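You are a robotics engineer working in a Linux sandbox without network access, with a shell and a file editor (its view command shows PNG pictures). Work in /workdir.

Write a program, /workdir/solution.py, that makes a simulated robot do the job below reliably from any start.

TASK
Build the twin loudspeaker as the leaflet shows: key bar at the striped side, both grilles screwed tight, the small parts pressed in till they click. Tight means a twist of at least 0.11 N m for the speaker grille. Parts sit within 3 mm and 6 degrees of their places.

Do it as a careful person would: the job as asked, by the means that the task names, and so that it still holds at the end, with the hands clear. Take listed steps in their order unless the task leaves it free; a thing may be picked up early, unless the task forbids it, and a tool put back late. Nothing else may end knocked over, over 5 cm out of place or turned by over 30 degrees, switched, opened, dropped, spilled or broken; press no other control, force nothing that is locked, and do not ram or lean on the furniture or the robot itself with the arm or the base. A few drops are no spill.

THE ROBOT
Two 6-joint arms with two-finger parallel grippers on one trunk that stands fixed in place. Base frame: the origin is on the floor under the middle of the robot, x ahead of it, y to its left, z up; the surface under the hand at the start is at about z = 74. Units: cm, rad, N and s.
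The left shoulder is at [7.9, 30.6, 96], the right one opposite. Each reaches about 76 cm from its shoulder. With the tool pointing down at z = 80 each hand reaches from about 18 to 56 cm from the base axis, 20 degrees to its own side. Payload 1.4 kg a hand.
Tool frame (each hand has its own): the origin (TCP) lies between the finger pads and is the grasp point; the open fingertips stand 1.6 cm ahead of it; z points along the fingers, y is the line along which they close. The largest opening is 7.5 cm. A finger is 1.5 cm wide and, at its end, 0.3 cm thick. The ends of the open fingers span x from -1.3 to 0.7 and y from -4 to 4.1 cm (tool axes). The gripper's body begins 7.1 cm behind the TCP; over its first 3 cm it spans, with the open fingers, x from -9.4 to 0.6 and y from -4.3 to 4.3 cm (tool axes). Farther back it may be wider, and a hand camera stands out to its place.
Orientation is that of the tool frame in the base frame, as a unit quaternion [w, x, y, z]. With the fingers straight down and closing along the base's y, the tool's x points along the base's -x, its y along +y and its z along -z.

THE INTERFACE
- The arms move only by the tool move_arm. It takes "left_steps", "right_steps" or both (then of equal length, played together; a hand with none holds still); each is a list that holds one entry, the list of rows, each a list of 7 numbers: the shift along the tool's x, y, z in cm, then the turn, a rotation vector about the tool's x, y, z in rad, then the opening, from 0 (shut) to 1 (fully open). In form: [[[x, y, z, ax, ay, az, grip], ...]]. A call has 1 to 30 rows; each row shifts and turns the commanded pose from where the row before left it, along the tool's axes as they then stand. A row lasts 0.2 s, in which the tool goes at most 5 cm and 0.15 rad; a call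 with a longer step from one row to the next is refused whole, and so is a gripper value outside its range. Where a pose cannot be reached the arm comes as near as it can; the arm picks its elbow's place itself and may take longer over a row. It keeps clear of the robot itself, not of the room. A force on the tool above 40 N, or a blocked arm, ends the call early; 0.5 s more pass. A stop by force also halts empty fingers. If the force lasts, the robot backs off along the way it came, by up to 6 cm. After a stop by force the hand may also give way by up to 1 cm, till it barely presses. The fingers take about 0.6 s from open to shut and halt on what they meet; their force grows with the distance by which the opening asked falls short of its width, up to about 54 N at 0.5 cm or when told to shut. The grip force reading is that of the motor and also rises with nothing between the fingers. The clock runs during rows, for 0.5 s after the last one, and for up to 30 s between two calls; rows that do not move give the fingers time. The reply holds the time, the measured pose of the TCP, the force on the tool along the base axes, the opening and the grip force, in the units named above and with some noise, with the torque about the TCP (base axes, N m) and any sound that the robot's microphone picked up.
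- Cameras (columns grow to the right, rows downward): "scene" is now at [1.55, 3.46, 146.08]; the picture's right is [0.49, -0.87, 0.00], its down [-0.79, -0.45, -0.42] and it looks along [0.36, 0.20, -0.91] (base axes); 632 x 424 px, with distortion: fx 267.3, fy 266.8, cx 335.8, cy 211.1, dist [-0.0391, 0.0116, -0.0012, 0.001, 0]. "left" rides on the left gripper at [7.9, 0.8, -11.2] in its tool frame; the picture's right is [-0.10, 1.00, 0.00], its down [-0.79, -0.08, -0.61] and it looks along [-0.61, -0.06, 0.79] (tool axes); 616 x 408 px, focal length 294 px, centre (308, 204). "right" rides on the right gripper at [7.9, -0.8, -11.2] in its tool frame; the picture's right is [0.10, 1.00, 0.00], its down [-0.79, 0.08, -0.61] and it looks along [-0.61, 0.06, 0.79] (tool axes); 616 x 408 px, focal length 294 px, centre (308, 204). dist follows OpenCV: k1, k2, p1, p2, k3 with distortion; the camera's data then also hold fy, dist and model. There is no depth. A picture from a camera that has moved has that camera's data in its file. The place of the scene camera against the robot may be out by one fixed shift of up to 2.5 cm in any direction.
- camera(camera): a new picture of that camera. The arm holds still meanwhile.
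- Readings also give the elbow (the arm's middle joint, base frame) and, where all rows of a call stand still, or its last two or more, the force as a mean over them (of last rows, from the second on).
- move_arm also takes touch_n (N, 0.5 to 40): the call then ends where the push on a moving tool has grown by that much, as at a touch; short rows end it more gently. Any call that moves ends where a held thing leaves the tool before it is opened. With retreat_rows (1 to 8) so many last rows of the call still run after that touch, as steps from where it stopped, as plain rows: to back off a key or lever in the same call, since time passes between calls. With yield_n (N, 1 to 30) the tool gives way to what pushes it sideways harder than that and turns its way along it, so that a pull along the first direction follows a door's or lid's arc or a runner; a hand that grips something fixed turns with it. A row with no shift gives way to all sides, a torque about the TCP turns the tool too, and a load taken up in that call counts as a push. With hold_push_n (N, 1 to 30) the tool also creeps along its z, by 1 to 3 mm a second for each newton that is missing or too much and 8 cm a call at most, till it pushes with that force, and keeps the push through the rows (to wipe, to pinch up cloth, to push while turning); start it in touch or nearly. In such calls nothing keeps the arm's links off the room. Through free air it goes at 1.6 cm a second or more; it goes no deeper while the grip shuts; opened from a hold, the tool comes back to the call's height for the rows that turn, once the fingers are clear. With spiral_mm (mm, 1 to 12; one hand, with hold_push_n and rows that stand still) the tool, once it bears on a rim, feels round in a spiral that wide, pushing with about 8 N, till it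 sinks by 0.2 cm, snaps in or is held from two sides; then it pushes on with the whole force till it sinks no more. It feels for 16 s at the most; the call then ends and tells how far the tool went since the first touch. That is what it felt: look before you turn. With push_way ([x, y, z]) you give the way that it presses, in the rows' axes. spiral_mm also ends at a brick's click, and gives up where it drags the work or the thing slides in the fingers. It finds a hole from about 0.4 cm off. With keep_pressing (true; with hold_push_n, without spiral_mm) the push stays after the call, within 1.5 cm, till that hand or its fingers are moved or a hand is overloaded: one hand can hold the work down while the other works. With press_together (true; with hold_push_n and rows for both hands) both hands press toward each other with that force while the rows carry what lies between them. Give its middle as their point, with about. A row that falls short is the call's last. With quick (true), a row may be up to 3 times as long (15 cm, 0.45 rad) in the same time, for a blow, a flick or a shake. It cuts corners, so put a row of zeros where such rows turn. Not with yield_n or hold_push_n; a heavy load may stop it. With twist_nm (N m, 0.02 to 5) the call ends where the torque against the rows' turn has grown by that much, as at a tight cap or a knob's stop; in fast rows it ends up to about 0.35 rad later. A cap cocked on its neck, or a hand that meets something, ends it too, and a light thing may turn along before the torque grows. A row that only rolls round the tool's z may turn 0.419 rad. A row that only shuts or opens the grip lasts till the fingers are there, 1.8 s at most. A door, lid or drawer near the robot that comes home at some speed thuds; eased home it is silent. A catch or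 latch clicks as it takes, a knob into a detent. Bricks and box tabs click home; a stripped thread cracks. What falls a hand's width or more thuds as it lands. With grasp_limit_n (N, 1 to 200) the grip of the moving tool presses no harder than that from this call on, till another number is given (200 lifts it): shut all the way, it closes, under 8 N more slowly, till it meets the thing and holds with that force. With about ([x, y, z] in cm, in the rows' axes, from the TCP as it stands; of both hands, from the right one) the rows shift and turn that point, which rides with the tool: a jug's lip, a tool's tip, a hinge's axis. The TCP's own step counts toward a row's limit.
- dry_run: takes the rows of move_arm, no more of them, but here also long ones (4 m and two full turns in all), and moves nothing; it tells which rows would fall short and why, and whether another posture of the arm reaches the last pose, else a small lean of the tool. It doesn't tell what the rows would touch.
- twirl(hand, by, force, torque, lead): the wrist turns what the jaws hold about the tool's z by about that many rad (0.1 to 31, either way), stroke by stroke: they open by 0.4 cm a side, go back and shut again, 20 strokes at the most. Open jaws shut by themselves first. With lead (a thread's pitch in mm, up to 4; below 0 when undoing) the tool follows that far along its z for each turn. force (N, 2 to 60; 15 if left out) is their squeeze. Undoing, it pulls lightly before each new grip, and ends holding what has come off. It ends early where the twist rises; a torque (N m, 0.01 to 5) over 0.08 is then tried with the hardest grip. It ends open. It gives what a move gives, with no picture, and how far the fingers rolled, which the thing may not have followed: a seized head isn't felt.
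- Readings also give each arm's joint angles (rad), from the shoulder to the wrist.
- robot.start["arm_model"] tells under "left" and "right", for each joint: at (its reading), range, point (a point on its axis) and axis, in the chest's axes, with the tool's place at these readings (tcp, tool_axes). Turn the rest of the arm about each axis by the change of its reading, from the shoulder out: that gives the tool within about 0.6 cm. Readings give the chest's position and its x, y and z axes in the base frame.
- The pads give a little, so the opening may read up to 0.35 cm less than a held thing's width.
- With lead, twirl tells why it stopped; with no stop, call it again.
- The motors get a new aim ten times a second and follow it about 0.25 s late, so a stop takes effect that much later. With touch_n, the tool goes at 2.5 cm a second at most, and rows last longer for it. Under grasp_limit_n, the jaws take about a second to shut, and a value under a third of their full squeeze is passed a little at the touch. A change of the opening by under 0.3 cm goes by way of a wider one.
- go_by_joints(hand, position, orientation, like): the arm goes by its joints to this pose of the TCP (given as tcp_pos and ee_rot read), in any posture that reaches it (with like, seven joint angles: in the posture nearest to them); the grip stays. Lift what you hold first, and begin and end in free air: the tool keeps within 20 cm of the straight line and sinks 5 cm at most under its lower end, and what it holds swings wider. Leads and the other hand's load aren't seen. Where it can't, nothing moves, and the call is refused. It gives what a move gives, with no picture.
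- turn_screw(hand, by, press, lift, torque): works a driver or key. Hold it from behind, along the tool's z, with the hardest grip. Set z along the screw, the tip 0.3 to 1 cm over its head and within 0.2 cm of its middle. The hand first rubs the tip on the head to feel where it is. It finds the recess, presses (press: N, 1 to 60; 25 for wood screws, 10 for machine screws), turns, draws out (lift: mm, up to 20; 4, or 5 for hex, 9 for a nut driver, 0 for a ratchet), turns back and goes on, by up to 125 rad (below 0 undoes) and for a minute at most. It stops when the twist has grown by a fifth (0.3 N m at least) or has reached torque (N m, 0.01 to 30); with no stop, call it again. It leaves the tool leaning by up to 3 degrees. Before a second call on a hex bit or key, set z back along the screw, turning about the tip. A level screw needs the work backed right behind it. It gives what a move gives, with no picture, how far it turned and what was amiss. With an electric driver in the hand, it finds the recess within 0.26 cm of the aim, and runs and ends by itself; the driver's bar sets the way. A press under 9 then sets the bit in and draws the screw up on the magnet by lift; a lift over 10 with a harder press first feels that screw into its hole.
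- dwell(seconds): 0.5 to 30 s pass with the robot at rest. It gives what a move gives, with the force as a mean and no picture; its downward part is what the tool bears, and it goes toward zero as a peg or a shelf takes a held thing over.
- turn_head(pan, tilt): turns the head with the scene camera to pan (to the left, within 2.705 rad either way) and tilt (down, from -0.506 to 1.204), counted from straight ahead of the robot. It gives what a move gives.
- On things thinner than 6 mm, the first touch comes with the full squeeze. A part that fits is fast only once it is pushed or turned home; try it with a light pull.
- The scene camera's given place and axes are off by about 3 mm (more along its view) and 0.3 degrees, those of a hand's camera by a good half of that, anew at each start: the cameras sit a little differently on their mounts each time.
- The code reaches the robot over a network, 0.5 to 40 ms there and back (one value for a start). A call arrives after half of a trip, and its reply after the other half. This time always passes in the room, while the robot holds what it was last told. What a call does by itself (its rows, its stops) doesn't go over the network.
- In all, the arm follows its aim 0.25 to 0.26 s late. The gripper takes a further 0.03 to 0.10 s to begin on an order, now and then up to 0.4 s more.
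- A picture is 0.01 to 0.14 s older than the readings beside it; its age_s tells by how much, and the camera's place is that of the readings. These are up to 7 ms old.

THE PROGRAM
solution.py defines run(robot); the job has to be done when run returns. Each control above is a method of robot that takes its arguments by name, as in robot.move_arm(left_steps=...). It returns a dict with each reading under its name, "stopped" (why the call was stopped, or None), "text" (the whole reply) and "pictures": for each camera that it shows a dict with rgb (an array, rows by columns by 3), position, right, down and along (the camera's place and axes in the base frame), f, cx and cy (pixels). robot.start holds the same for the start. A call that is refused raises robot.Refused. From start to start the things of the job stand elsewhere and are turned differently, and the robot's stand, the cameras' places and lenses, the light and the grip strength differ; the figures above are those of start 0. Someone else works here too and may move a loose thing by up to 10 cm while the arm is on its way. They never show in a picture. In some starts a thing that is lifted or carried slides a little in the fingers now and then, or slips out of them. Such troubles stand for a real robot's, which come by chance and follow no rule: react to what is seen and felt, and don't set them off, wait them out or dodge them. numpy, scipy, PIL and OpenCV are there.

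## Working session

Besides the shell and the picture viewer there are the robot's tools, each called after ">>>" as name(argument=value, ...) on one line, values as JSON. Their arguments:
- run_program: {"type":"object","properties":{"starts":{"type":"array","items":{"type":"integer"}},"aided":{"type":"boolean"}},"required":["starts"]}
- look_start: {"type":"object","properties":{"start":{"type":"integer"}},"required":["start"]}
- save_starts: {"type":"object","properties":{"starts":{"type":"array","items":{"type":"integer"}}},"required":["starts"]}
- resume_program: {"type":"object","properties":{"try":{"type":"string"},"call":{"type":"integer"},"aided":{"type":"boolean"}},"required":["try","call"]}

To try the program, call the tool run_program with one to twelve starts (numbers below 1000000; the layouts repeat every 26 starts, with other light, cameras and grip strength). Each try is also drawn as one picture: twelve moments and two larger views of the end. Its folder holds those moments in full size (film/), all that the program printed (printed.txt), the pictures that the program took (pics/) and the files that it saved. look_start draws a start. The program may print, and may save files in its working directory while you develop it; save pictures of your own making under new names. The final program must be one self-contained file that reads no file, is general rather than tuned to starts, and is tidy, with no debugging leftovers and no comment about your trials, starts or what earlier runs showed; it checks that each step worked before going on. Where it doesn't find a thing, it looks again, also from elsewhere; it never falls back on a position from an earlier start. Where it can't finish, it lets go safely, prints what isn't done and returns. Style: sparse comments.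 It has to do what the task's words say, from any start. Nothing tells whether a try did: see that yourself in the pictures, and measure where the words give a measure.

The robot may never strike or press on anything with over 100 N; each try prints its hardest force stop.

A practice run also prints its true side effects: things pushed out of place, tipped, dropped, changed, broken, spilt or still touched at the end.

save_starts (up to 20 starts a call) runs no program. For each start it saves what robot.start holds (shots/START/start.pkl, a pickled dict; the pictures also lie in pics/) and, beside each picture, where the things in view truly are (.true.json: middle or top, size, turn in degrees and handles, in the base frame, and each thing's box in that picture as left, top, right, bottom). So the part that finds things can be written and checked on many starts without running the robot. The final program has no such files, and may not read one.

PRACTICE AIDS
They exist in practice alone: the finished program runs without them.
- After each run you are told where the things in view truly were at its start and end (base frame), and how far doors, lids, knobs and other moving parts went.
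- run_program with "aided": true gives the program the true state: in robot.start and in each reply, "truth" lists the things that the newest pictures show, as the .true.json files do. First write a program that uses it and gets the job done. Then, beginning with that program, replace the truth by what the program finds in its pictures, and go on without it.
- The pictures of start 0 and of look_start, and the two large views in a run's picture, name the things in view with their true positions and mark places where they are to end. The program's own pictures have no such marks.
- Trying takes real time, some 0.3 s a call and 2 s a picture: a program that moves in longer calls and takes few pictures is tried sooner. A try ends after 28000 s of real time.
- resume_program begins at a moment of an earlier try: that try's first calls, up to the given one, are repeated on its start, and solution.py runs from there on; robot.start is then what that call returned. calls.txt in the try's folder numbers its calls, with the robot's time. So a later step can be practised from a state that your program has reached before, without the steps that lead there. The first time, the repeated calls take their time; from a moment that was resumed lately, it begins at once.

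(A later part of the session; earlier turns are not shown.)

>>> run_program(starts=[0,5,7,14])

```text
start 0: the program ran to its end; ended at 1091 s after 864 calls; force stops 0; side effects: none; picture: runs/030_start0/film.png
truly, at the start (base frame, cm): speaker case middle [40.6, 34.0, 76.5], turned -96.0 degrees; battery pack middle [52.7, 60.6, 74.9], turned -41.0 degrees; damping pad middle [45.1, 79.4, 75.0], turned 91.0 degrees; damping pad middle [23.9, 61.8, 75.0], turned 82.0 degrees; baffle plate middle [37.0, 60.2, 74.7], turned -93.0 degrees; speaker driver middle [23.2, -14.0, 75.5], turned 56.0 degrees; speaker driver middle [57.3, 17.3, 75.5], turned 113.0 degrees; radio module middle [35.6, -8.2, 74.7], turned -161.0 degrees; push rivet middle [39.2, -17.8, 75.0], turned -170.0 degrees; push rivet middle [44.7, -19.2, 75.0], turned -59.0 degrees; push rivet middle [54.2, 38.9, 75.0], turned -178.0 degrees; speaker grille middle [24.8, 15.2, 74.6], turned 76.0 degrees; speaker grille middle [21.4, -1.1, 74.6], turned 123.0 degrees; tweeter middle [30.5, -4.5, 75.1], turned -110.0 degrees; bass tube middle [61.5, 2.6, 75.7], turned 39.0 degrees; red button middle [33.6, 11.8, 74.8], turned -48.0 degrees
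truly, at the end (base frame, cm): speaker case middle [43.7, 34.5, 76.5], turned -96.0 degrees; battery pack middle [42.8, 39.5, 75.5], turned -96.0 degrees; amplifier board middle [41.9, 29.8, 75.6], turned -96.0 degrees; damping pad middle [47.0, 29.1, 75.6], turned 84.0 degrees; damping pad middle [48.0, 39.1, 75.6], turned 84.0 degrees; baffle plate middle [37.0, 60.2, 74.7], turned -93.0 degrees; speaker driver middle [23.2, -14.0, 75.5], turned 56.0 degrees; speaker driver middle [57.3, 17.3, 75.5], turned 113.0 degrees; radio module middle [35.6, -8.2, 74.7], turned -161.0 degrees; push rivet middle [54.2, 38.9, 75.0], turned -178.0 degrees; speaker grille middle [24.8, 15.2, 74.6], turned 76.0 degrees; speaker grille middle [21.4, -1.1, 74.6], turned 123.0 degrees; tweeter middle [30.5, -4.5, 75.1], turned -110.0 degrees; bass tube middle [61.5, 2.6, 75.7], turned 39.0 degrees; yellow button middle [30.2, 28.5, 74.8], turned -57.0 degrees; volume knob middle [29.6, 7.0, 75.1], turned -13.0 degrees
    raise Trouble("no way to move the %s" % thing.name)
<run_path>.Trouble: no way to move the radio
 858
Trying again: no way to move the radio.
Traceback (most recent call last):
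  File "solution.py", line 2587, in fetch
    self.shift(detour[3], *detour[1:3])
    ~~~~~~~~~~^^^^^^^^^^^^^^^^^^^^^^^^^
  File "solution.py", line 2551, in shift
    raise Trouble("no way to move the %s" % thing.name)
<run_path>.Trouble: no way to move the radio
 859
Trying again: no way to move the radio.
Traceback (most recent call last):
  File "solution.py", line 2587, in fetch
    self.shift(detour[3], *detour[1:3])
    ~~~~~~~~~~^^^^^^^^^^^^^^^^^^^^^^^^^
  File "solution.py", line 2551, in shift
    raise Trouble("no way to move the %s" % thing.name)
<run_path>.Trouble: no way to move the radio
 860
Trying again: no way to move the radio.
Traceback (most recent call last):
  File "solution.py", line 2587, in fetch
    self.shift(detour[3], *detour[1:3])
    ~~~~~~~~~~^^^^^^^^^^^^^^^^^^^^^^^^^
  File "solution.py", line 2551, in shift
    raise Trouble("no way to move the %s" % thing.name)
<run_path>.Trouble: no way to move the radio
 861
Trying again: no way to move the radio.
Traceback (most recent call last):
  File "solution.py", line 2587, in fetch
    self.shift(detour[3], *detour[1:3])
    ~~~~~~~~~~^^^^^^^^^^^^^^^^^^^^^^^^^
  File "solution.py", line 2551, in shift
    raise Trouble("no way to move the %s" % thing.name)
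<run_path>.Trouble: no way to move the radio
 862
Trying again: no way to move the radio.
Traceback (most recent call last):
  File "solution.py", line 2587, in fetch
    self.shift(detour[3], *detour[1:3])
    ~~~~~~~~~~^^^^^^^^^^^^^^^^^^^^^^^^^
  File "solution.py", line 2551, in shift
    raise Trouble("no way to move the %s" % thing.name)
<run_path>.Trouble: no way to move the radio
 863
Trying again: no way to move the radio.
Traceback (most recent call last):
  File "solution.py", line 2587, in fetch
    self.shift(detour[3], *detour[1:3])
    ~~~~~~~~~~^^^^^^^^^^^^^^^^^^^^^^^^^
  File "solution.py", line 2551, in shift
    raise Trouble("no way to move the %s" % thing.name)
<run_path>.Trouble: no way to move the radio
 864
Traceback (most recent call last):
  File "solution.py", line 2725, in run
    W.attempt(W.fit,seat);save(W,seat.name)
    ~~~~~~~~~^^^^^^^^^^^^
  File "solution.py", line 2547, in attempt
    raise Trouble("a step keeps failing")
<run_path>.Trouble: a step keeps failing
== state failed after call 864 real 1106 s, cpu 238

start 5: the program ran to its end; ended at 1563 s after 1178 calls; force stops 0; side effects: twin radio is still touched; picture: runs/030_start5/film.png
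truly, at the start (base frame, cm): speaker case middle [53.0, 15.0, 76.5], turned -90.0 degrees; battery pack middle [62.8, 24.0, 74.9], turned 90.0 degrees; amplifier board middle [62.2, 55.6, 74.7], turned -69.0 degrees; damping pad middle [59.7, 37.2, 75.0], turned -111.0 degrees; baffle plate middle [34.7, 34.3, 74.7], turned -67.0 degrees; speaker driver middle [34.7, 12.3, 75.5], turned 45.0 degrees; speaker driver middle [65.5, -1.9, 75.5], turned 91.0 degrees; radio module middle [40.0, -33.4, 74.7], turned 156.0 degrees; push rivet middle [65.4, -11.9, 75.0], turned -43.0 degrees; push rivet middle [29.0, -13.8, 75.0], turned 70.0 degrees; push rivet middle [42.7, -19.5, 75.0], turned 9.0 degrees; speaker grille middle [32.6, -27.7, 74.6], turned 104.0 degrees; speaker grille middle [53.9, -28.1, 74.6], turned -3.0 degrees; tweeter middle [58.0, -20.7, 75.1], turned 160.0 degrees; bass tube middle [35.0, -5.4, 75.7], turned 124.0 degrees; red button middle [66.7, 6.8, 74.8], turned -68.0 degrees
truly, at the end (base frame, cm): speaker case middle [38.1, 11.8, 76.5], turned -15.0 degrees; battery pack middle [33.1, 11.7, 75.5], turned -15.0 degrees; amplifier board middle [41.5, 9.9, 76.1], turned -24.0 degrees; damping pad middle [34.3, 16.8, 75.6], turned 165.0 degrees; damping pad middle [44.0, 14.1, 75.6], turned 165.0 degrees; baffle plate middle [34.7, 34.3, 74.7], turned -67.0 degrees; speaker driver middle [65.5, -1.9, 75.5], turned 91.0 degrees; radio module middle [40.4, 10.2, 82.9], turned 164.0 degrees; push rivet middle [65.4, -11.9, 75.0], turned -43.0 degrees; push rivet middle [62.1, 15.7, 75.0], turned 139.0 degrees; push rivet middle [29.0, -13.8, 75.0], turned 70.0 degrees; push rivet middle [42.7, -19.5, 75.0], turned 9.0 degrees; speaker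 grille middle [32.6, -27.7, 74.6], turned 104.0 degrees; speaker grille middle [53.9, -28.1, 74.6], turned -3.0 degrees; tweeter middle [58.0, -20.7, 75.1], turned 160.0 degrees; bass tube middle [35.0, -5.4, 75.7], turned 124.0 degrees
01] to -0.8999999999999997 1133
   hosts [match 0.81 of 220, match 0.18 of 150] [1, 5]   held match 0.81 of 132 0 [-0.16  0.    2.23] [ -0.23  -0.01 164.41] 1134
  blocked [ 0.64 -0.27  4.19] [-0.05 -0.18 -0.02] 1134
   hosts [match 0.82 of 222, match 0.34 of 149] [7, 2]   held match 0.81 of 132 0 [-0.16  0.    2.23] [ -0.09   0.06 164.45] 1144
   hosts [match 0.83 of 222, match 0.34 of 151] [2, 3]   held match 0.82 of 132 0 [-0.16  0.    2.23] [ -0.13   0.09 164.48] 1153
  aligned [-0.24 -0.07  7.65] [-0.08 -0.03  0.06] 1161
  lowered [-0.85  0.29  3.46] [0.09 0.29 0.06] to -0.8999999999999997 1162
   hosts [match 0.82 of 219, match 0.19 of 149] [2, 3]   held match 0.80 of 132 0 [-0.16  0.    2.23] [  0.22  -0.06 164.48] 1163
  blocked [-0.03  0.01  4.05] [0.03 0.12 0.05] 1163
   hosts [match 0.84 of 224, match 0.21 of 157] [1, 1]   held match 0.82 of 132 0 [-0.16  0.    2.23] [ -0.42   0.39 164.32] 1173
  aligned [ 1.63 -0.95  9.77] [-0.34 -0.28 -0.11] 1173
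  lowered [ 0.33 -0.12  3.77] [-0.15  0.07 -0.08] to -0.8999999999999997 1174
   hosts [match 0.82 of 220, match 0.19 of 149] [2, 5]   held match 0.80 of 132 0 [-0.16  0.    2.23] [  0.     0.22 164.32] 1175
  blocked [ 0.66 -0.15  4.06] [-0.18 -0.   -0.11] 1175
Trying again: the radio doesn't go in.
Traceback (most recent call last):
  File "solution.py", line 2275, in insert
    self.enter(arm, place, seat, local)
    ~~~~~~~~~~^^^^^^^^^^^^^^^^^^^^^^^^^
  File "solution.py", line 2271, in enter
    raise Trouble("the %s doesn't go in" % thing.name)
<run_path>.Trouble: the radio doesn't go in
 1176
Trying again: out of reach.
Traceback (most recent call last):
  File "solution.py", line 2217, in set_down
    self.carry(arm, place.pose, 2.0)
    ~~~~~~~~~~^^^^^^^^^^^^^^^^^^^^^^
  File "solution.py", line 2211, in carry
    raise Trouble("out of reach")
<run_path>.Trouble: out of reach
 1177
Trying again: out of reach.
Traceback (most recent call last):
  File "solution.py", line 2217, in set_down
    self.carry(arm, place.pose, 2.0)
    ~~~~~~~~~~^^^^^^^^^^^^^^^^^^^^^^
  File "solution.py", line 2211, in carry
    raise Trouble("out of reach")
<run_path>.Trouble: out of reach
 1178
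Traceback (most recent call last):
  File "solution.py", line 2725, in run
    W.attempt(W.fit,seat);save(W,seat.name)
    ~~~~~~~~~^^^^^^^^^^^^
  File "solution.py", line 2547, in attempt
    raise Trouble("a step keeps failing")
<run_path>.Trouble: a step keeps failing
== state failed after call 1178 real 1564 s, cpu 306

start 7: the program ran to its end; ended at 1615 s after 1257 calls; force stops 0; side effects: none; picture: runs/030_start7/film.png
truly, at the start (base frame, cm): speaker case middle [53.8, 10.2, 76.5], turned -98.0 degrees; battery pack middle [41.0, 41.2, 74.9], turned -100.0 degrees; amplifier board middle [52.2, 29.7, 74.7], turned -141.0 degrees; damping pad middle [31.0, 28.2, 75.0], turned 61.0 degrees; damping pad middle [37.1, 22.6, 75.0], turned -123.0 degrees; baffle plate middle [57.5, 46.3, 74.7], turned -92.0 degrees; speaker driver middle [42.8, -6.4, 75.5], turned -123.0 degrees; speaker driver middle [35.9, 5.8, 75.5], turned 23.0 degrees; radio module middle [65.2, 15.7, 74.7], turned 4.0 degrees; push rivet middle [39.2, -11.8, 75.0], turned -22.0 degrees; push rivet middle [36.0, 12.1, 75.0], turned -36.0 degrees; push rivet middle [37.3, 16.6, 75.0], turned -46.0 degrees; speaker grille middle [39.2, -19.8, 74.6], turned -26.0 degrees; speaker grille middle [32.2, -33.0, 74.6], turned -162.0 degrees; tweeter middle [45.3, -28.9, 75.1], turned -155.0 degrees; bass tube middle [64.9, -13.9, 75.7], turned -112.0 degrees
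truly, at the end (base frame, cm): speaker case middle [36.8, 5.5, 76.5], turned -158.0 degrees; battery pack middle [40.8, 8.7, 75.5], turned -158.0 degrees; amplifier board middle [32.8, 7.3, 76.1], turned -158.0 degrees; damping pad middle [33.6, 0.2, 75.6], turned 22.0 degrees; damping pad middle [42.9, 3.9, 75.6], turned -158.0 degrees; baffle plate middle [57.5, 46.3, 74.7], turned -92.0 degrees; speaker driver middle [42.8, -6.4, 75.5], turned -123.0 degrees; speaker driver middle [30.4, -12.3, 75.5], turned 2.0 degrees; radio module middle [35.1, 4.3, 75.2], turned 23.0 degrees; push rivet middle [39.2, -11.8, 75.0], turned -22.0 degrees; push rivet middle [40.1, 31.8, 75.0], turned -2.0 degrees; push rivet middle [37.3, 16.6, 75.0], turned -46.0 degrees; speaker grille middle [39.2, -19.8, 74.6], turned -26.0 degrees; speaker grille middle [32.2, -33.0, 74.6], turned -162.0 degrees; tweeter middle [45.3, -28.9, 75.1], turned -155.0 degrees; bass tube middle [64.9, -13.9, 75.7], turned -112.0 degrees
array([ 48., -40.,  74.]), 28]
search ['radio'] look [array([ 32., -40.,  74.]), 28]
search ['radio'] look [array([ 32., -20.,  74.]), 28]
search ['radio'] look [array([ 48., -20.,  74.]), 28]
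search ['radio'] look [array([ 64., -20.,  74.]), 28]
search ['radio'] look [array([64.,  0., 74.]), 28]
search ['radio'] look [array([48.,  0., 74.]), 28]
search ['radio'] look [array([32.,  0., 74.]), 28]
search ['radio'] look [array([32., 20., 74.]), 28]
search ['radio'] look [array([48., 20., 74.]), 28]
search ['radio'] look [array([64., 20., 74.]), 28]
search ['radio'] look [array([64., 40., 74.]), 28]
search ['radio'] look [array([48., 40., 74.]), 28]
search ['radio'] look [array([32., 40., 74.]), 28]
search ['radio'] look [array([32., 60., 74.]), 28]
search ['radio'] look [array([48., 60., 74.]), 28]
search ['radio'] look [array([64., 60., 74.]), 28]
search ['radio'] doubt_surplus []
search ['radio'] survey [0]
search ['radio'] survey [0.55]
search ['radio'] survey [-0.55]
search ['radio'] doubt_surplus []
search ['radio'] look [array([ 64., -40.,  74.]), 28]
search ['radio'] look [array([ 48., -40.,  74.]), 28]
search ['radio'] look [array([ 32., -40.,  74.]), 28]
search ['radio'] look [array([ 32., -20.,  74.]), 28]
search ['radio'] look [array([ 48., -20.,  74.]), 28]
search ['radio'] look [array([ 64., -20.,  74.]), 28]
search ['radio'] look [array([64.,  0., 74.]), 28]
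search ['radio'] look [array([48.,  0., 74.]), 28]
search ['radio'] look [array([32.,  0., 74.]), 28]
search ['radio'] look [array([32., 20., 74.]), 28]
search ['radio'] look [array([48., 20., 74.]), 28]
search ['radio'] look [array([64., 20., 74.]), 28]
search ['radio'] look [array([64., 40., 74.]), 28]
search ['radio'] look [array([48., 40., 74.]), 28]
search ['radio'] look [array([32., 40., 74.]), 28]
search ['radio'] look [array([32., 60., 74.]), 28]
search ['radio'] look [array([48., 60., 74.]), 28]
search ['radio'] look [array([64., 60., 74.]), 28]
Traceback (most recent call last):
  File "solution.py", line 2725, in run
    W.attempt(W.fit,seat);save(W,seat.name)
    ~~~~~~~~~^^^^^^^^^^^^
  File "solution.py", line 2537, in attempt
    return step(*details)
  File "solution.py", line 2596, in fit
    arm, place, local = self.fetch(seat)
                        ~~~~~~~~~~^^^^^^
  File "solution.py", line 2582, in fetch
    raise Trouble("the %s is nowhere to be seen" % seat.name)
<run_path>.Trouble: the radio is nowhere to be seen
== state failed after call 1257 real 1552 s, cpu 275

start 14: the program ran to its end; ended at 722 s after 488 calls; force stops 0; side effects: none; picture: runs/030_start14/film.png
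truly, at the start (base frame, cm): speaker case middle [54.7, 6.5, 76.5], turned -89.0 degrees; battery pack middle [38.8, -1.9, 74.9], turned 58.0 degrees; amplifier board middle [26.4, 21.4, 74.7], turned -135.0 degrees; damping pad middle [53.6, 54.3, 75.0], turned 72.0 degrees; damping pad middle [50.4, 26.9, 75.0], turned -94.0 degrees; baffle plate middle [35.1, 37.4, 74.7], turned 8.0 degrees; speaker driver middle [27.2, -29.4, 75.5], turned -23.0 degrees; speaker driver middle [24.5, 10.3, 75.5], turned -132.0 degrees; radio module middle [67.2, -31.4, 74.7], turned -15.0 degrees; push rivet middle [34.7, 8.8, 75.0], turned -34.0 degrees; push rivet middle [45.1, 0.8, 75.0], turned 69.0 degrees; push rivet middle [40.2, 13.1, 75.0], turned 53.0 degrees; push rivet middle [40.2, 5.2, 75.0], turned 10.0 degrees; speaker grille middle [26.1, -18.5, 74.6], turned -49.0 degrees; speaker grille middle [38.9, -29.2, 74.6], turned 169.0 degrees; tweeter middle [45.0, -41.9, 75.1], turned 48.0 degrees
truly, at the end (base frame, cm): speaker case middle [31.6, -6.3, 76.5], turned -59.0 degrees; battery pack middle [28.0, -2.8, 75.5], turned 121.0 degrees; amplifier board middle [32.9, -11.0, 75.6], turned -59.0 degrees; damping pad middle [37.5, -8.6, 75.6], turned -60.0 degrees; damping pad middle [32.3, 0.0, 75.6], turned 121.0 degrees; baffle plate middle [35.1, 37.4, 74.7], turned 8.0 degrees; speaker driver middle [27.2, -29.4, 75.5], turned -23.0 degrees; speaker driver middle [24.5, 10.3, 75.5], turned -132.0 degrees; radio module middle [60.7, -30.0, 74.6], turned -57.0 degrees; push rivet middle [45.1, 0.8, 75.0], turned 69.0 degrees; speaker grille middle [26.1, -18.5, 74.6], turned -49.0 degrees; speaker grille middle [38.9, -29.2, 74.6], turned 169.0 degrees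; tweeter middle [45.0, -41.9, 75.1], turned 48.0 degrees; bass tube middle [58.6, -37.2, 75.7], turned -180.0 degrees; red button middle [46.0, -5.9, 74.8], turned -108.0 degrees; white button middle [51.5, -38.1, 74.8], turned 42.0 degrees
 74.  ]), 28]
shift radio at 61.0, -30.3 right pitch 26 [ 35.51 -39.72  74.09] tilt 38
Looking for the radio again.
Traceback (most recent call last):
  File "solution.py", line 2125, in grasp
    self.recognise(view, thing)
    ~~~~~~~~~~~~~~^^^^^^^^^^^^^
  File "solution.py", line 2105, in recognise
    raise Lost(thing)
<run_path>.Lost: radio at 61.0, -30.3
 429
search ['radio'] look [array([ 60.99, -30.29,  74.  ]), 28]
search ['radio'] look [array([ 60.99, -30.29,  74.  ]), 34]
search ['radio'] doubt_surplus []
search ['radio'] survey [0]
search ['radio'] survey [0.55]
shift radio at 61.1, -30.4 right pitch 26 [ 35.51 -39.72  74.09] tilt 38
Looking for the radio again.
Traceback (most recent call last):
  File "solution.py", line 2125, in grasp
    self.recognise(view, thing)
    ~~~~~~~~~~~~~~^^^^^^^^^^^^^
  File "solution.py", line 2105, in recognise
    raise Lost(thing)
<run_path>.Lost: radio at 61.1, -30.4
 464
search ['radio'] look [array([ 61.07, -30.38,  74.  ]), 28]
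shift radio at 61.0, -30.3 right pitch 26 [ 35.51 -39.72  74.09] tilt 38
Looking for the radio again.
Traceback (most recent call last):
  File "solution.py", line 2125, in grasp
    self.recognise(view, thing)
    ~~~~~~~~~~~~~~^^^^^^^^^^^^^
  File "solution.py", line 2105, in recognise
    raise Lost(thing)
<run_path>.Lost: radio at 61.0, -30.3
 472
search ['radio'] look [array([ 60.98, -30.31,  74.  ]), 28]
shift radio at 61.0, -30.3 right pitch 26 [ 35.51 -39.72  74.09] tilt 38
Looking for the radio again.
Traceback (most recent call last):
  File "solution.py", line 2125, in grasp
    self.recognise(view, thing)
    ~~~~~~~~~~~~~~^^^^^^^^^^^^^
  File "solution.py", line 2105, in recognise
    raise Lost(thing)
<run_path>.Lost: radio at 61.0, -30.3
 480
search ['radio'] look [array([ 60.97, -30.31,  74.  ]), 28]
shift radio at 61.0, -30.3 right pitch 26 [ 35.51 -39.72  74.09] tilt 38
Looking for the radio again.
Traceback (most recent call last):
  File "solution.py", line 2125, in grasp
    self.recognise(view, thing)
    ~~~~~~~~~~~~~~^^^^^^^^^^^^^
  File "solution.py", line 2105, in recognise
    raise Lost(thing)
<run_path>.Lost: radio at 61.0, -30.3
 488
Traceback (most recent call last):
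  File "solution.py", line 2725, in run
    W.attempt(W.fit,seat);save(W,seat.name)
    ~~~~~~~~~^^^^^^^^^^^^
  File "solution.py", line 2547, in attempt
    raise Trouble("a step keeps failing")
<run_path>.Trouble: a step keeps failing
== state failed after call 488 real 700 s, cpu 136
```

```bash
cd /workdir; cat > lg.sh <<'E'
#!/bin/bash
# lg.sh run [from to]: compact log
grep -v '^  File\|^    [a-z~^]\|^Traceback\|^<run_path>\|^     *[~^]' runs/$1/printed.txt | sed 's/match //g; s/ of / /g; s/array//g; s/  */ /g; s/999999999*//g; s/\[ /[/g' | awk '/^search/{n++; if(n>3) next} !/^search/{if(n>3) print "   (+" n-3 " searches)"; n=0} {print}' | cut -c1-${W:-170} | sed -n "${2:-1},${3:-9999}p"
E
chmod +x lg.sh; grep -i "troub\|===" /tmp/all.txt | tr '\n' ' '; ./lg.sh 030_start0 1 110
```

```text
===== 2 [case at 54.2, 4.4] -90.0 ===== 3 [case at 58.6, 8.6] -140.0 ===== 4 [case at 54.2, 14.9] 97.0 ===== 8 [case at 56.6, -4.6] -91.0 ===== 9 [case at 56.2, 13.4] 0.0 ===== 10 [case at 53.9, 5.5] -90.0 ===== 11 [case at 54.4, 3.2] -92.0 ===== 12 [case at 54.7, 5.9] 107.0 ===== 13 [case at 55.6, 7.7] -64.0 ===== 14 [case at 54.7, 6.5] -89.0 ===== 15 [case at 58.3, -3.7] 100.0 ===== 16 [case at 52.4, 3.5] -89.0 ===== 17 [case at 50.6, 5.9] -88.0 ===== 18 [case at 54.7, 17.1] -93.0 ===== 19 [case at 53.0, 10.0] -90.0 ===== 20 [case at 28.6, -26.1] 75.0 ===== 21 [case at 40.2, 29.1] 6.0 ===== 22 [case at 54.0, 10.0] -104.0 ===== 23 [case at 53.0, 10.0] -90.0 ===== 24 [case at 55.9, 17.5] -101.0 [leaflet at 72.2, 44.2, case at 40.8, 34.0, rack at 43.9, 10.1, baffle at 36.9, 59.7, grille at 24.9, 15.5, grille at 21.5, -0.7, driver at 23.2, -13.5, radio at 35.6, -7
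{'battery': 2, 'radio': 1, 'rivet': 1, 'white': 2}
== state inspected after call 102 real 402 s, cpu 156
== state case after call 102 real 406 s, cpu 158
fit pad at 24.4, 61.7 left pitch 26 cost 1.0 short 0.0
 grip miss [0.94 0.04 0.31] width 4.95 5.0 20.7 111
 hosts [0.40 357] [138]Looking for the case again.
 115
 held 0.46 63 3 [0.84 0.01 2.43] [-1.03 3.15 179.78] 119
 set down [0.32 0.44 -0.02] [0.03 -0.04 -0.27]
fit pad at 26.0, 56.0 left pitch 26 cost 0.9 short 0.0
 grip miss [0.86 -0.79 0.6 ] width 4.96 5.0 20.9 151
 hosts [0.79 340] [16] held 0.57 63 3 [0.73 0. 2.26] [-2.72 -2.37 84.8 ] 155
 hosts [0.72 361] [3] held 0.93 63 1 [0.74 0. 2.27] [0.44 0.68 82.27] 158
 aligned [-0.6 -0.54 10.52] [-0.1 0.75 -0.17] 158
 lowered [-1.53 -0.58 6.26] [-0.13 1.11 -0.14] to 1.5000000000000002 159
 hosts [0.69 362] [2] held 0.93 60 0 [0.74 0. 2.28] [0.79 1.08 82.22] 160
 blocked [-1.21 -0.36 6.28] [-0.09 1.25 -0.19] 160
 hosts [0.74 352] [1] held 0.94 63 0 [0.74 0. 2.28] [0.48 0.36 82.09] 170
 hosts [0.75 350] [2] held 0.94 63 0 [0.73 0. 2.29] [0.48 0.36 82.39] 177
 aligned [0.53 0.12 11.34] [0.19 0.63 0. ] 179
 lowered [-1.09 -0.14 5.94] [0.16 0.88 0.02] to 1.5000000000000002 180
 hosts [0.69 362] [2] held 0.93 60 0 [0.73 0. 2.29] [0.69 0.6 82.41] 181
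 blocked [-0.8 0.16 6.11] [0.15 0.87 0.07] 181
 hosts [0.73 361] [1] held 0.94 63 0 [0.73 0. 2.3 ] [0.51 0.2 82.4 ] 185
 aligned [-0.43 0.27 11.84] [0.26 0.48 0.06] 185
 lowered [-1.03 0.13 6.06] [0.21 0.69 0.06] to 1.5000000000000002 186
 hosts [0.68 367] [1] held 0.93 60 0 [0.73 0. 2.3 ] [0.61 0.42 82.39] 187
 blocked [-0.67 0.18 6.17] [0.2 0.69 0.06] 187
 hosts [0.74 355] [0] held 0.94 63 0 [0.72 0. 2.3 ] [-0.17 -0.08 82.22] 190
 aligned [1.34 -0.79 11.6 ] [-0.03 -0.12 -0.13] 190
 lowered [1.07 -0.34 7.99] [0.1 -0.01 -0.09] to 1.5000000000000002 191
 hosts [0.65 364] [4] held 0.94 63 0 [0.72 0. 2.31] [-0.04 -0.14 82.25] 192
 blocked [0.84 -0.24 8.12] [0.09 -0.08 0.08] 192
 hosts [0.72 372] [3] held 0.93 63 0 [0.72 0. 2.31] [0.3 -0.07 81.99] 198
 aligned [-1.28 0.34 11.16] [0.29 0.17 -0.25] 198
 lowered [-2.45 -0.04 5.82] [0.2 0.5 -0.25] to 1.5000000000000002 199
 hosts [0.68 380] [2] held 0.92 59 0 [0.72 0. 2.31] [0.45 0.22 82. ] 200
 blocked [-2.1 0.04 6.08] [0.22 0.46 -0.32] 200
 hosts [0.72 352] [2] held 0.94 63 0 [0.72 0. 2.32] [-0.51 -0.49 82.28] 203
 aligned [1.94 -0.82 11.67] [-0.01 -0.61 -0.03] 203
 lowered [1.03 -0.89 7.35] [-0.06 -0.28 -0.01] to 1.5000000000000002 204
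 hosts [0.65 365] [6] held 0.93 63 0 [0.71 -0. 2.32] [-0.39 -0.24 82.31] 205
 blocked [0.88 -0.85 7.5 ] [-0.09 -0.37 0.18] 205
Trying again: the pad doesn't go in.
 206
 held 0.67 63 1 [0.72 -0. 2.32] [0.17 0.18 179.48] 210
 set down [-0.23 0.1 -0.26] [-0.11 0.29 0.08]
fit pad at 30.0, 41.8 left pitch 26 cost 1.0 short 0.0
 grip miss [1.57 0.08 0.93] width 4.95 5.0 21.0 225
 hosts [0.79 356] [7] held 0.65 62 6 [0.56 0.01 2.15] [-2.82 -3.09 82.37] 229
 hosts [0.71 369] [2] held 0.90 62 7 [0.57 0.01 2.17] [0.8 0.64 82.1 ] 232
 hosts [0.71 359] [8] held 0.92 62 2 [0.57 0.01 2.18] [0.62 0.36 82.32] 235
 aligned [0.89 -0.12 11.97] [0.25 0.64 -0.01] 235
 lowered [-0.24 -0.17 6.93] [0.25 1.01 0.01] to 1.5000000000000002 236
 hosts [0.69 367] [6] held 0.92 62 1 [0.57 0.01 2.19] [1.05 0.76 82.3 ] 237
 blocked [-0.09 -0.14 7.12] [0.31 1.18 0.01] 237
 hosts [0.74 364] [0] held 0.92 62 0 [0.57 0.01 2.2 ] [0.67 0.74 81.97] 247
 hosts [0.73 361] [1] held 0.92 62 0 [0.56 0.01 2.21] [0.63 0.83 82.17] 256
 aligned [0.31 -0.35 11.25] [-0.1 1.1 -0.01] 264
 lowered [-0.6 -0.08 6.73] [-0.06 1.54 0.05] to 1.5000000000000002 265
 hosts [0.70 367] [4] held 0.93 62 0 [0.56 0.01 2.22] [0.95 1.24 82.35] 266
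 blocked [0.21 0.07 7.27] [-0.05 1.45 0.06] 266
 hosts [0.71 376] [1] held 0.92 62 0 [0.56 0.01 2.22] [0.66 1.16 82.01] 276
 hosts [0.71 370] [1] held 0.92 62 0 [0.55 0.01 2.23] [0.66 1.08 82.03] 285
 aligned [-0.13 0.2 11.35] [-0.14 1.16 -0.3 ] 293
 lowered [-0.47 0.39 5.79] [-0.16 1.46 -0.26] to 1.5000000000000002 294
 hosts [0.68 373] [0] held 0.93 59 0 [0.55 0.01 2.24] [0.9 1.31 82.05] 295
 blocked [-0.1 0.55 5.94] [-0.12 1.48 -0.27] 295
 hosts [0.73 360] [1] held 0.92 62 0 [0.55 0.01 2.24] [0.26 0.97 81.94] 305
 aligned [1.89 -0.1 12.07] [-0.36 0.86 -0.39] 305
 lowered [0.9 0.13 7.89] [-0.3 1.21 -0.34] to 1.5000000000000002 306
 hosts [0.70 362] [3] held 0.93 62 0 [0.54 0.01 2.25] [0.53 1.17 82.01] 307
 blocked [1.22 0.29 8.03] [-0.29 1.16 -0.3 ] 307
 hosts [0.69 389] [0] held 0.91 62 0 [0.54 0.01 2.26] [0.38 0.83 82.15] 317
 aligned [-1.99 0.81 10.94] [-0.19 0.83 -0.15] 317
 lowered [-1.98 0.18 6.19] [-0.37 0.96 -0.17] to 1.5000000000000002 318
 hosts [0.65 400] [1] held 0.91 58 0 [0.54 0.01 2.26] [0.31 1.07 82.11] 319
 blocked [-1.91 0.11 6.29] [-0.38 0.95 -0.24] 319
 hosts [0.71 358] [1] held 0.93 62 0 [0.53 0.01 2.27] [-0.49 0.07 82.39] 326
 aligned [3.11 0.05 11.15] [-0.33 -0.21 0.02] 326
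 lowered [1.4 -0.92 6.32] [-0.74 0.27 -0.04] to 1.5000000000000002 327
 hosts [0.67 377] [2] held 0.93 60 0 [0.53 0.01 2.27] [-0.46 0.78 82.38] 328
 blocked [1.36 -0.12 6.21] [-0.74 0.3 0.12] 328
Trying again: the pad doesn't go in.
 329
 held 0.67 62 1 [0.54 0.01 2.27] [-0.14 0.3 179.8 ] 333
 set down [1.85 0.46 0.25] [0.11 -0.35 0.1 ]
fit pad at 30.2, 42.0 left pitch 26 cost 1.0 short 0.0
 grip miss [1.77 -0.28 0.76] width 4.93 5.0 20.9 350
 hosts [0.79 355] [4] held 0.64 63 4 [0.71 -0. 2.35] [-3.16 -2.72 83.12] 354
 hosts [0.73 370] [7] held 0.92 63 5 [0.73 -0. 2.36] [0.59 0.95 82.13] 358
 hosts [0.74 357] [4] held 0.93 63 1 [0.74 -0. 2.36] [0.49 0.73 82.08] 361
 aligned [0.35 -0.04 11.12] [-0.04 0.83 -0.23] 361
 lowered [0.78 0.28 8.92] [0.01 0.86 -0.2 ] to 1.5000000000000002 362
 hosts [0.72 354] [8] held 0.93 63 0 [0.74 -0. 2.37] [0.66 0.68 82.11] 363
 blocked [1.33 0.29 9.53] [0.11 0.9 -0.18] 363
 hosts [0.75 359] [1] held 0.93 63 0 [0.74 -0. 2.37] [0.68 0.87 81.91] 373
 hosts [0.73 360] [0] held 0.93 63 0 [0.74 -0. 2.37] [0.86 1.08 81.98] 382
 aligned [0.58 0.23 11.3 ] [0.11 1.06 -0.34] 390
 lowered [-1.33 -0.1 5.65] [0.03 1.41 -0.33] to 1.5000000000000002 391
 hosts [0.69 367] [1] held 0.93 59 0 [0.74 -0. 2.38] [1.02 1.16 81.98] 392
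 blocked [-0.99 -0.18 5.78] [0.06 1.45 -0.31] 392
 hosts [0.74 370] [0] held 0.93 63 0 [0.74 -0. 2.38] [0.81 1.03 81.69] 402
 hosts [0.73 369] [1] held 0.93 63 0 [0.74 -0. 2.38] [0.81 1.16 82.02] 411
 aligned [-0.96 0.22 11.52] [-0.01 1.3 -0.3 ] 419
 lowered [-2.36 0.12 5.76] [-0.11 1.66 -0.27] to 1.5000000000000002 420
 hosts [0.69 378] [1] held 0.92 59 0 [0.74 -0. 2.38] [1.1 1.52 82.05] 421
 blocked [-2.34 0.21 5.81] [-0.1 1.75 -0.21] 421
 hosts [0.73 354] [1] held 0.93 63 0 [0.74 -0. 2.39] [0.15 0.48 81.91] 424
```

```bash
cd /workdir; ./lg.sh 030_start0 111 | grep -v "^ hosts.*held" | awk '/^fit pad/{k++} {print}' | tail -n +28 | grep -v "^ aligned\|^ lowered" | head -70; echo; echo =========5;  ./lg.sh 030_start5 | grep -v "^ hosts.*held" | grep -v "^ aligned\|^ lowered" | head -90
```

```text
 blocked [-3.05 0.5 6.12] [0.02 1.11 -0.21] 521
 blocked [0.64 0.2 6.74] [-0.06 0.01 0.13] 527
Trying again: the pad doesn't go in.
 528
 held 0.70 63 1 [0.73 -0.03 2.26] [0.27 -0.2 -179.97] 532
 set down [0.95 0.31 -0.08] [-0.06 -0.1 -0.05]
fit pad at 30.2, 41.9 left pitch 26 cost 1.0 short 0.0
 grip miss [0.26 -0.85 -0.91] width 4.98 5.0 20.8 550
 blocked [1.41 0.14 8.09] [-0.07 1.15 -0.12] 576
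 blocked [1.7 0.34 7.42] [0.07 0.75 0.02] 591
 down [1.26 0.32 1.56] [0.08 0.8 -0.25] 612
 bore 3 [0.88 0.21 0.57] [-3.1 0.4 4.3] 613
 hosts [0.75 369] [1] seated? [0.91 83, 0.88 82] [0, 7] [([-0.5, 1.3, -0.5, 1.9, 0. , 0.5]), ([-0.5, 0.7, -0.2, 1.2, 0. , 0.4])] 618
== state pad after call 618 real 848 s, cpu 194
shift pad at 45.9, 78.8 left pitch 46 [26. 56. 74.] tilt 0
 grip miss [1.61 -0.37 -0.8 ] width 2.38 2.4 20.4 643
 held 0.62 31 1 [0.88 0.02 1.72] [0.96 -0.68 59.95] 647
 set down [3.42 2.4 1.49] [0.76 -0.75 -0.1 ]
fit pad at 26.4, 56.2 left pitch 26 cost 1.0 short 0.0
 grip miss [-0.36 -0.24 -0.32] width 4.92 5.0 26.6 661
 blocked [0.08 0.38 6.36] [0.16 0.22 -0.36] 670
 blocked [0.28 0.05 6.96] [-0.06 0.08 0.24] 678
 blocked [-0.15 0.11 5.89] [-0.06 0.29 0.24] 683
 blocked [0.47 -1.01 6.66] [-0.35 0.16 0.06] 688
 blocked [-2.05 0.61 6.24] [0.15 0.99 0.02] 700
 hosts [0.36 285] [17]Looking for the case again.
 706
 held 0.69 63 1 [0.67 0.01 2.32] [0.29 0.15 179.91] 710
 set down [1.68 -0.21 0.12] [0.07 -0.11 -0.14]
fit pad at 30.3, 42.0 left pitch 26 cost 0.9 short 0.0
 grip miss [1.3 0.74 0.6 ] width 4.91 5.0 20.8 731
 blocked [-0.46 0.19 6.26] [-0.17 0.61 0.15] 740
 blocked [-1.85 0.23 5.95] [-0.16 0.86 0.17] 744
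 down [-2.67 0.33 5.09] [-0.14 1.01 0.19] 748
 bore 3 [-2.67 0.37 5.33] [1.5 0. 5.3] 749
 hosts [0.73 340] [0] seated? [0.89 79, 0.46 82] [14, 2] [([-0.1, -2.6, 2.9, -16.5, -0.2, 0.3]), ([-0.2, -1.4, 1.7, 0. , 0. , 0.4])] 754
 hosts [0.83 490] [5] locate 0.93 70 [4.98 3.49 0.81] [0.91 -26.67 -177.69] 756
 hosts [0.62 363] [2] locate 0.85 81 [4.98 3.38 1.02] [0.83 -26.2 -177.88] 758
 hosts [0.78 459] [2] locate 0.84 76 [4.99 3.36 1.02] [0.67 -26.4 -177.72] 760
Trying again: the pad sits askew.
 760
fit pad at 46.2, 28.5 left pitch 26 cost 5.0 short 0.0
 hosts [0.72 325] [1] grip miss [0.55 0.37 0.49] width 4.92 5.0 26.4 769
 down [2.76 -0.21 0.77] [-0.01 -1.01 -0.1 ] 785
 bore 3 [1.92 -0.13 -0.09] [0.2 0.1 1.8] 786
 hosts [0.63 303] [1] seated? [0.00 0, 0.00 0] [0, 0] [([-0., 0., 0., -0., -0., 0.]), ([-0., 0., 0., -0., -0., 0.])] 791
 hosts [0.85 493] [5] locate 0.94 73 [4.97 3.98 0.51] [-0.08 2.78 -179.78] 793
 hosts [0.60 370] [4] locate 0.87 82 [4.98 3.92 0.64] [-0.58 -3.52 179.83] 795
 hosts [0.76 467] [2] locate 0.90 63 [4.98 3.91 0.64] [0.21 3.39 -179.87] 797
== state pad after call 797 real 1034 s, cpu 222
fit battery at 53.0, 59.9 left pitch 26 cost 1.3 short 0.1
 grip miss [0.82 0.35 0.94] width 6.96 7.0 21.6 809
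 bore 3 [0.52 0.19 1.35] [-1.1 0.1 2.7] 819
 hosts [0.69 404] [0] seated? [0.72 68, 0.66 62] [2, 3] [([-0.4, 2.5, -1. , -5.3, 0. , -0.2]), ([-0.4, 2.2, -1. , -0.1, -0. , 0.2])] 824
== state battery after call 824 real 1056 s, cpu 224
fit amplifier at 22.1, 79.1 left pitch -0 cost 0.7 short 0.0
 grip miss [0.18 1.37 -1.49] width 2.16 2.2 20.8 834
 down [-0.14 -0.36 -0.75] [0.05 0.21 -0.06] 851
 bore 3 [-0.11 -0.05 -0.89] [0.2 -0.5 2.9] 852
 hosts [0.78 304] [1] seated? [0.49 245, 0.48 245] [0, 2] [([0.5, 0.6, 0.6, 0.1, 0.3, 0.2]), ([0.5, 0.5, 0.7, -0.1, 0.1, 0.1])] 857
== state amplifier after call 857 real 1086 s, cpu 226
Trying again: no way to move the radio.
 857
Trying again: no way to move the radio.
 858
Trying again: no way to move the radio.
 859
Trying again: no way to move the radio.
 860
Trying again: no way to move the radio.

=========5
search ['amplifier', 'rivet'] doubt_surplus []
search ['amplifier', 'rivet'] survey [0]
search ['amplifier', 'rivet'] survey [0.55]
   (+20 searches)
[leaflet at 83.0, 4.0, case at 53.0, 15.3, rack at 52.5, -10.3, baffle at 34.2, 34.3, pad at 35.0, 58.2, pad at 59.7, 37.5, yellow at 46.8, 30.5, battery at 62.9, 24.2, d
{'rivet': -1}
== state inspected after call 215 real 695 s, cpu 260
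case to [38. 12. 74.] -14.99561997725609 [driver at 34.7, 12.6] cost 8.1
shift driver at 34.7, 12.6 left pitch 10 [48. 40. 74.] tilt 0
 grip miss [-0.58 -0.07 0.46] width 4.28 4.4 20.8 222
 held 0.90 84 0 [0.54 -0. 3.98] [-0.04 0.16 44.48] 226
 set down [-1.14 -0.59 0.09] [-0.11 0.4 0.12]
shift case at 53.0, 15.3 left pitch 10 [38. 12. 74.] tilt 0
 grip miss [-0.03 0.78 0.04] width 0.27 0.25 53.2 245
 held 0.59 286 1 [0.76 5.65 4.57] [-0.45 0.18 -14.7 ] 249
 set down [0.72 1.1 -0.21] [0.09 0.09 0.08]
== state case after call 256 real 743 s, cpu 266
fit pad at 35.0, 58.2 left pitch 10 cost 0.3 short 0.0
 grip miss [1.09 -0.8 0.44] width 4.92 5.0 25.4 264
 down [-1.23 0.16 0.28] [0.7 1.1 -0.01] 276
 bore 3 [-1.26 -0.15 0.32] [-1.1 0.3 3.4] 277
 hosts [0.65 380] [0] seated? [0.94 35, 0.94 36] [0, 0] [([0.3, 0.1, 0.4, 0.1, 2.2, -1.7]), ([0.7, 0.2, 0.5, -0. , 0.1, -0.1])] 282
== state pad after call 282 real 766 s, cpu 267
fit pad at 59.6, 37.5 left pitch 18 cost 0.9 short 0.0
 grip miss [0.93 -0.5 0.09] width 4.92 5.0 25.8 291
 blocked [2.22 -0.82 7.28] [0.02 0.03 -0.17] 306
 blocked [3.15 -0.97 7.59] [0.16 0.33 -0.11] 319
 blocked [3.36 -0.21 7.7 ] [0.41 0.4 -0.2 ] 336
 blocked [3.05 -2.64 7.42] [0.19 0.26 -0.17] 351
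 blocked [1.96 1.97 6.63] [0.37 0.64 -0.01] 364
 blocked [0.84 -3.1 6.73] [0.16 0.58 -0.06] 376
Trying again: the pad doesn't go in.
 377
 held 0.54 67 0 [0.57 -0.01 2.86] [0.16 0.06 179.84] 382
 set down [0.79 0.44 -0.03] [0.01 0.06 -0.01]
fit pad at 44.1, 50.0 left pitch 10 cost 0.4 short 0.0
 grip miss [1.22 0.07 -0.46] width 4.94 5.0 26.0 399
 down [-0.97 -0.1 0.06] [0.06 0.68 -0.17] 416
 bore 3 [-1.14 -0.35 -0.02] [-0.8 0.9 4.1] 417
 hosts [0.64 429] [1] seated? [0.95 35, 0.93 35] [0, 0] [([1. , 0.3, 0.6, 0.7, -1.9, 1.4]), ([0.6, -0.2, 0.2, 0. , -0.1, -0.1])] 422
== state pad after call 422 real 881 s, cpu 273
fit battery at 62.9, 24.3 left pitch 26 cost 1.5 short 0.1
 grip miss [1.26 -0.09 0.41] width 6.98 7.0 22.1 431
 bore 3 [-2. -0.53 3.86] [-0.6 0.1 3.8] 449
 hosts [0.68 387] [1] seated? [0.62 110, 0.62 110] [1, 2] [([-1.1, -1.9, -0.7, -0.1, 0.4, 0.1]), ([-1. , -1.7, -0.6, -0. , 0.1, 0.3])] 454
== state battery after call 454 real 912 s, cpu 275
shift amplifier at 62.3, 55.8 left pitch 40 [41.91 54.26 74. ] tilt 0
 grip miss [1.42 -0.37 -0.23] width 2.11 2.2 25.7 461
 held 0.46 190 3 [0.88 0.51 2.33] [-0.29 0.1 -59.95] 465
 set down [2.85 1.15 0.41] [0.31 -0.31 0.07]
fit amplifier at 42.4, 53.9 left pitch 10 cost 0.3 short 0.0
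 grip miss [1.03 -0.37 0.68] width 2.17 2.2 25.4 480
 down [-0.15 0.08 1.1 ] [0.34 0.07 -0.1 ] 489
 bore 3 [-0.43 -0.24 0.93] [1. -0.8 2.2] 490
 hosts [0.71 253] [4] seated? [0.59 244, 0.59 245] [0, 1] [([0.2, 0.1, 0.9, 0.2, -1.2, -0.2]), ([-0.1, 0.1, 0.8, 0.1, -0.1, -0.1])] 495
== state amplifier after call 495 real 952 s, cpu 278
fit radio at 40.0, -33.1 right pitch -0 cost 1.2 short 0.0
 grip miss [-0.24 -0.11 0.65] width 2.11 2.24 25.4 505
 blocked [-0. -1.65 5.74] [-0.28 -1.2 -0.11] 531
 blocked [-0.16 -0.62 5.04] [1.06 -1.27 0.22] 549
 blocked [-0.05 -0.56 5.04] [2.13 -1.99 0.09] 578
 blocked [-0.03 -0.09 5.21] [3.43 -2.47 0.19] 607
 blocked [0.21 0.16 4.78] [3.09 -3.13 0.24] 636
 blocked [-0.55 -0.17 5.37] [3.31 -2.01 -0.03] 665
Trying again: the radio doesn't go in.
 666
 held 0.84 116 1 [-0.02 -0.01 2.4 ] [0.36 0.14 -179.87] 670
 set down [3.2 1.23 -0.95] [0.13 -0.44 0.06]
fit radio at 40.3, -11.9 right pitch -0 cost 1.0 short 0.0
 grip miss [0.44 0.3 0.03] width 2.09 2.24 25.1 685
 blocked [0.02 -0.02 5.8 ] [0.83 -0.91 -0.17] 705
 blocked [0.27 0.17 5.59] [1.13 -1.81 0.12] 723
 blocked [0.26 -0.04 5.54] [1.38 -1.8 -0.46] 752
 blocked [0.32 0.08 5.46] [1. -1.51 -0.07] 780
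 blocked [0.57 0.15 5.63] [0.61 -1.84 0.07] 809
 blocked [-0.06 -0.1 5.81] [1.74 -1.03 0.03] 837
Trying again: the radio doesn't go in.
 838
 held 0.84 120 0 [0.19 -0. 2.34] [-0.13 -0.6 -179.55] 843
 set down [-1.19 -1.18 -0.51] [-0.12 0.25 0.01]
fit radio at 39.9, -12.1 right pitch 10 cost 1.0 short 0.0
 grip miss [-0.31 0.33 -0.22] width 2.11 2.24 25.5 865
Trying again: the right arm can't go straight on.
 870
 held 0.86 123 1 [0.24 -0.01 2.42] [-0.63 0.09 179.87] 874
 set down [-0.3 -0.91 -1.01] [-0.1 0.16 -0.44]
fit radio at 39.9, -12.1 right pitch 10 cost 1.0 short 0.0
 grip miss [-0.56 0.56 0.4 ] width 2.1 2.24 25.8 900
 blocked [-0.16 -0.04 4.83] [-0.3 0.76 -0.28] 926
 blocked [-0.31 -0.01 4.49] [0.35 0.58 0.3 ] 946
```

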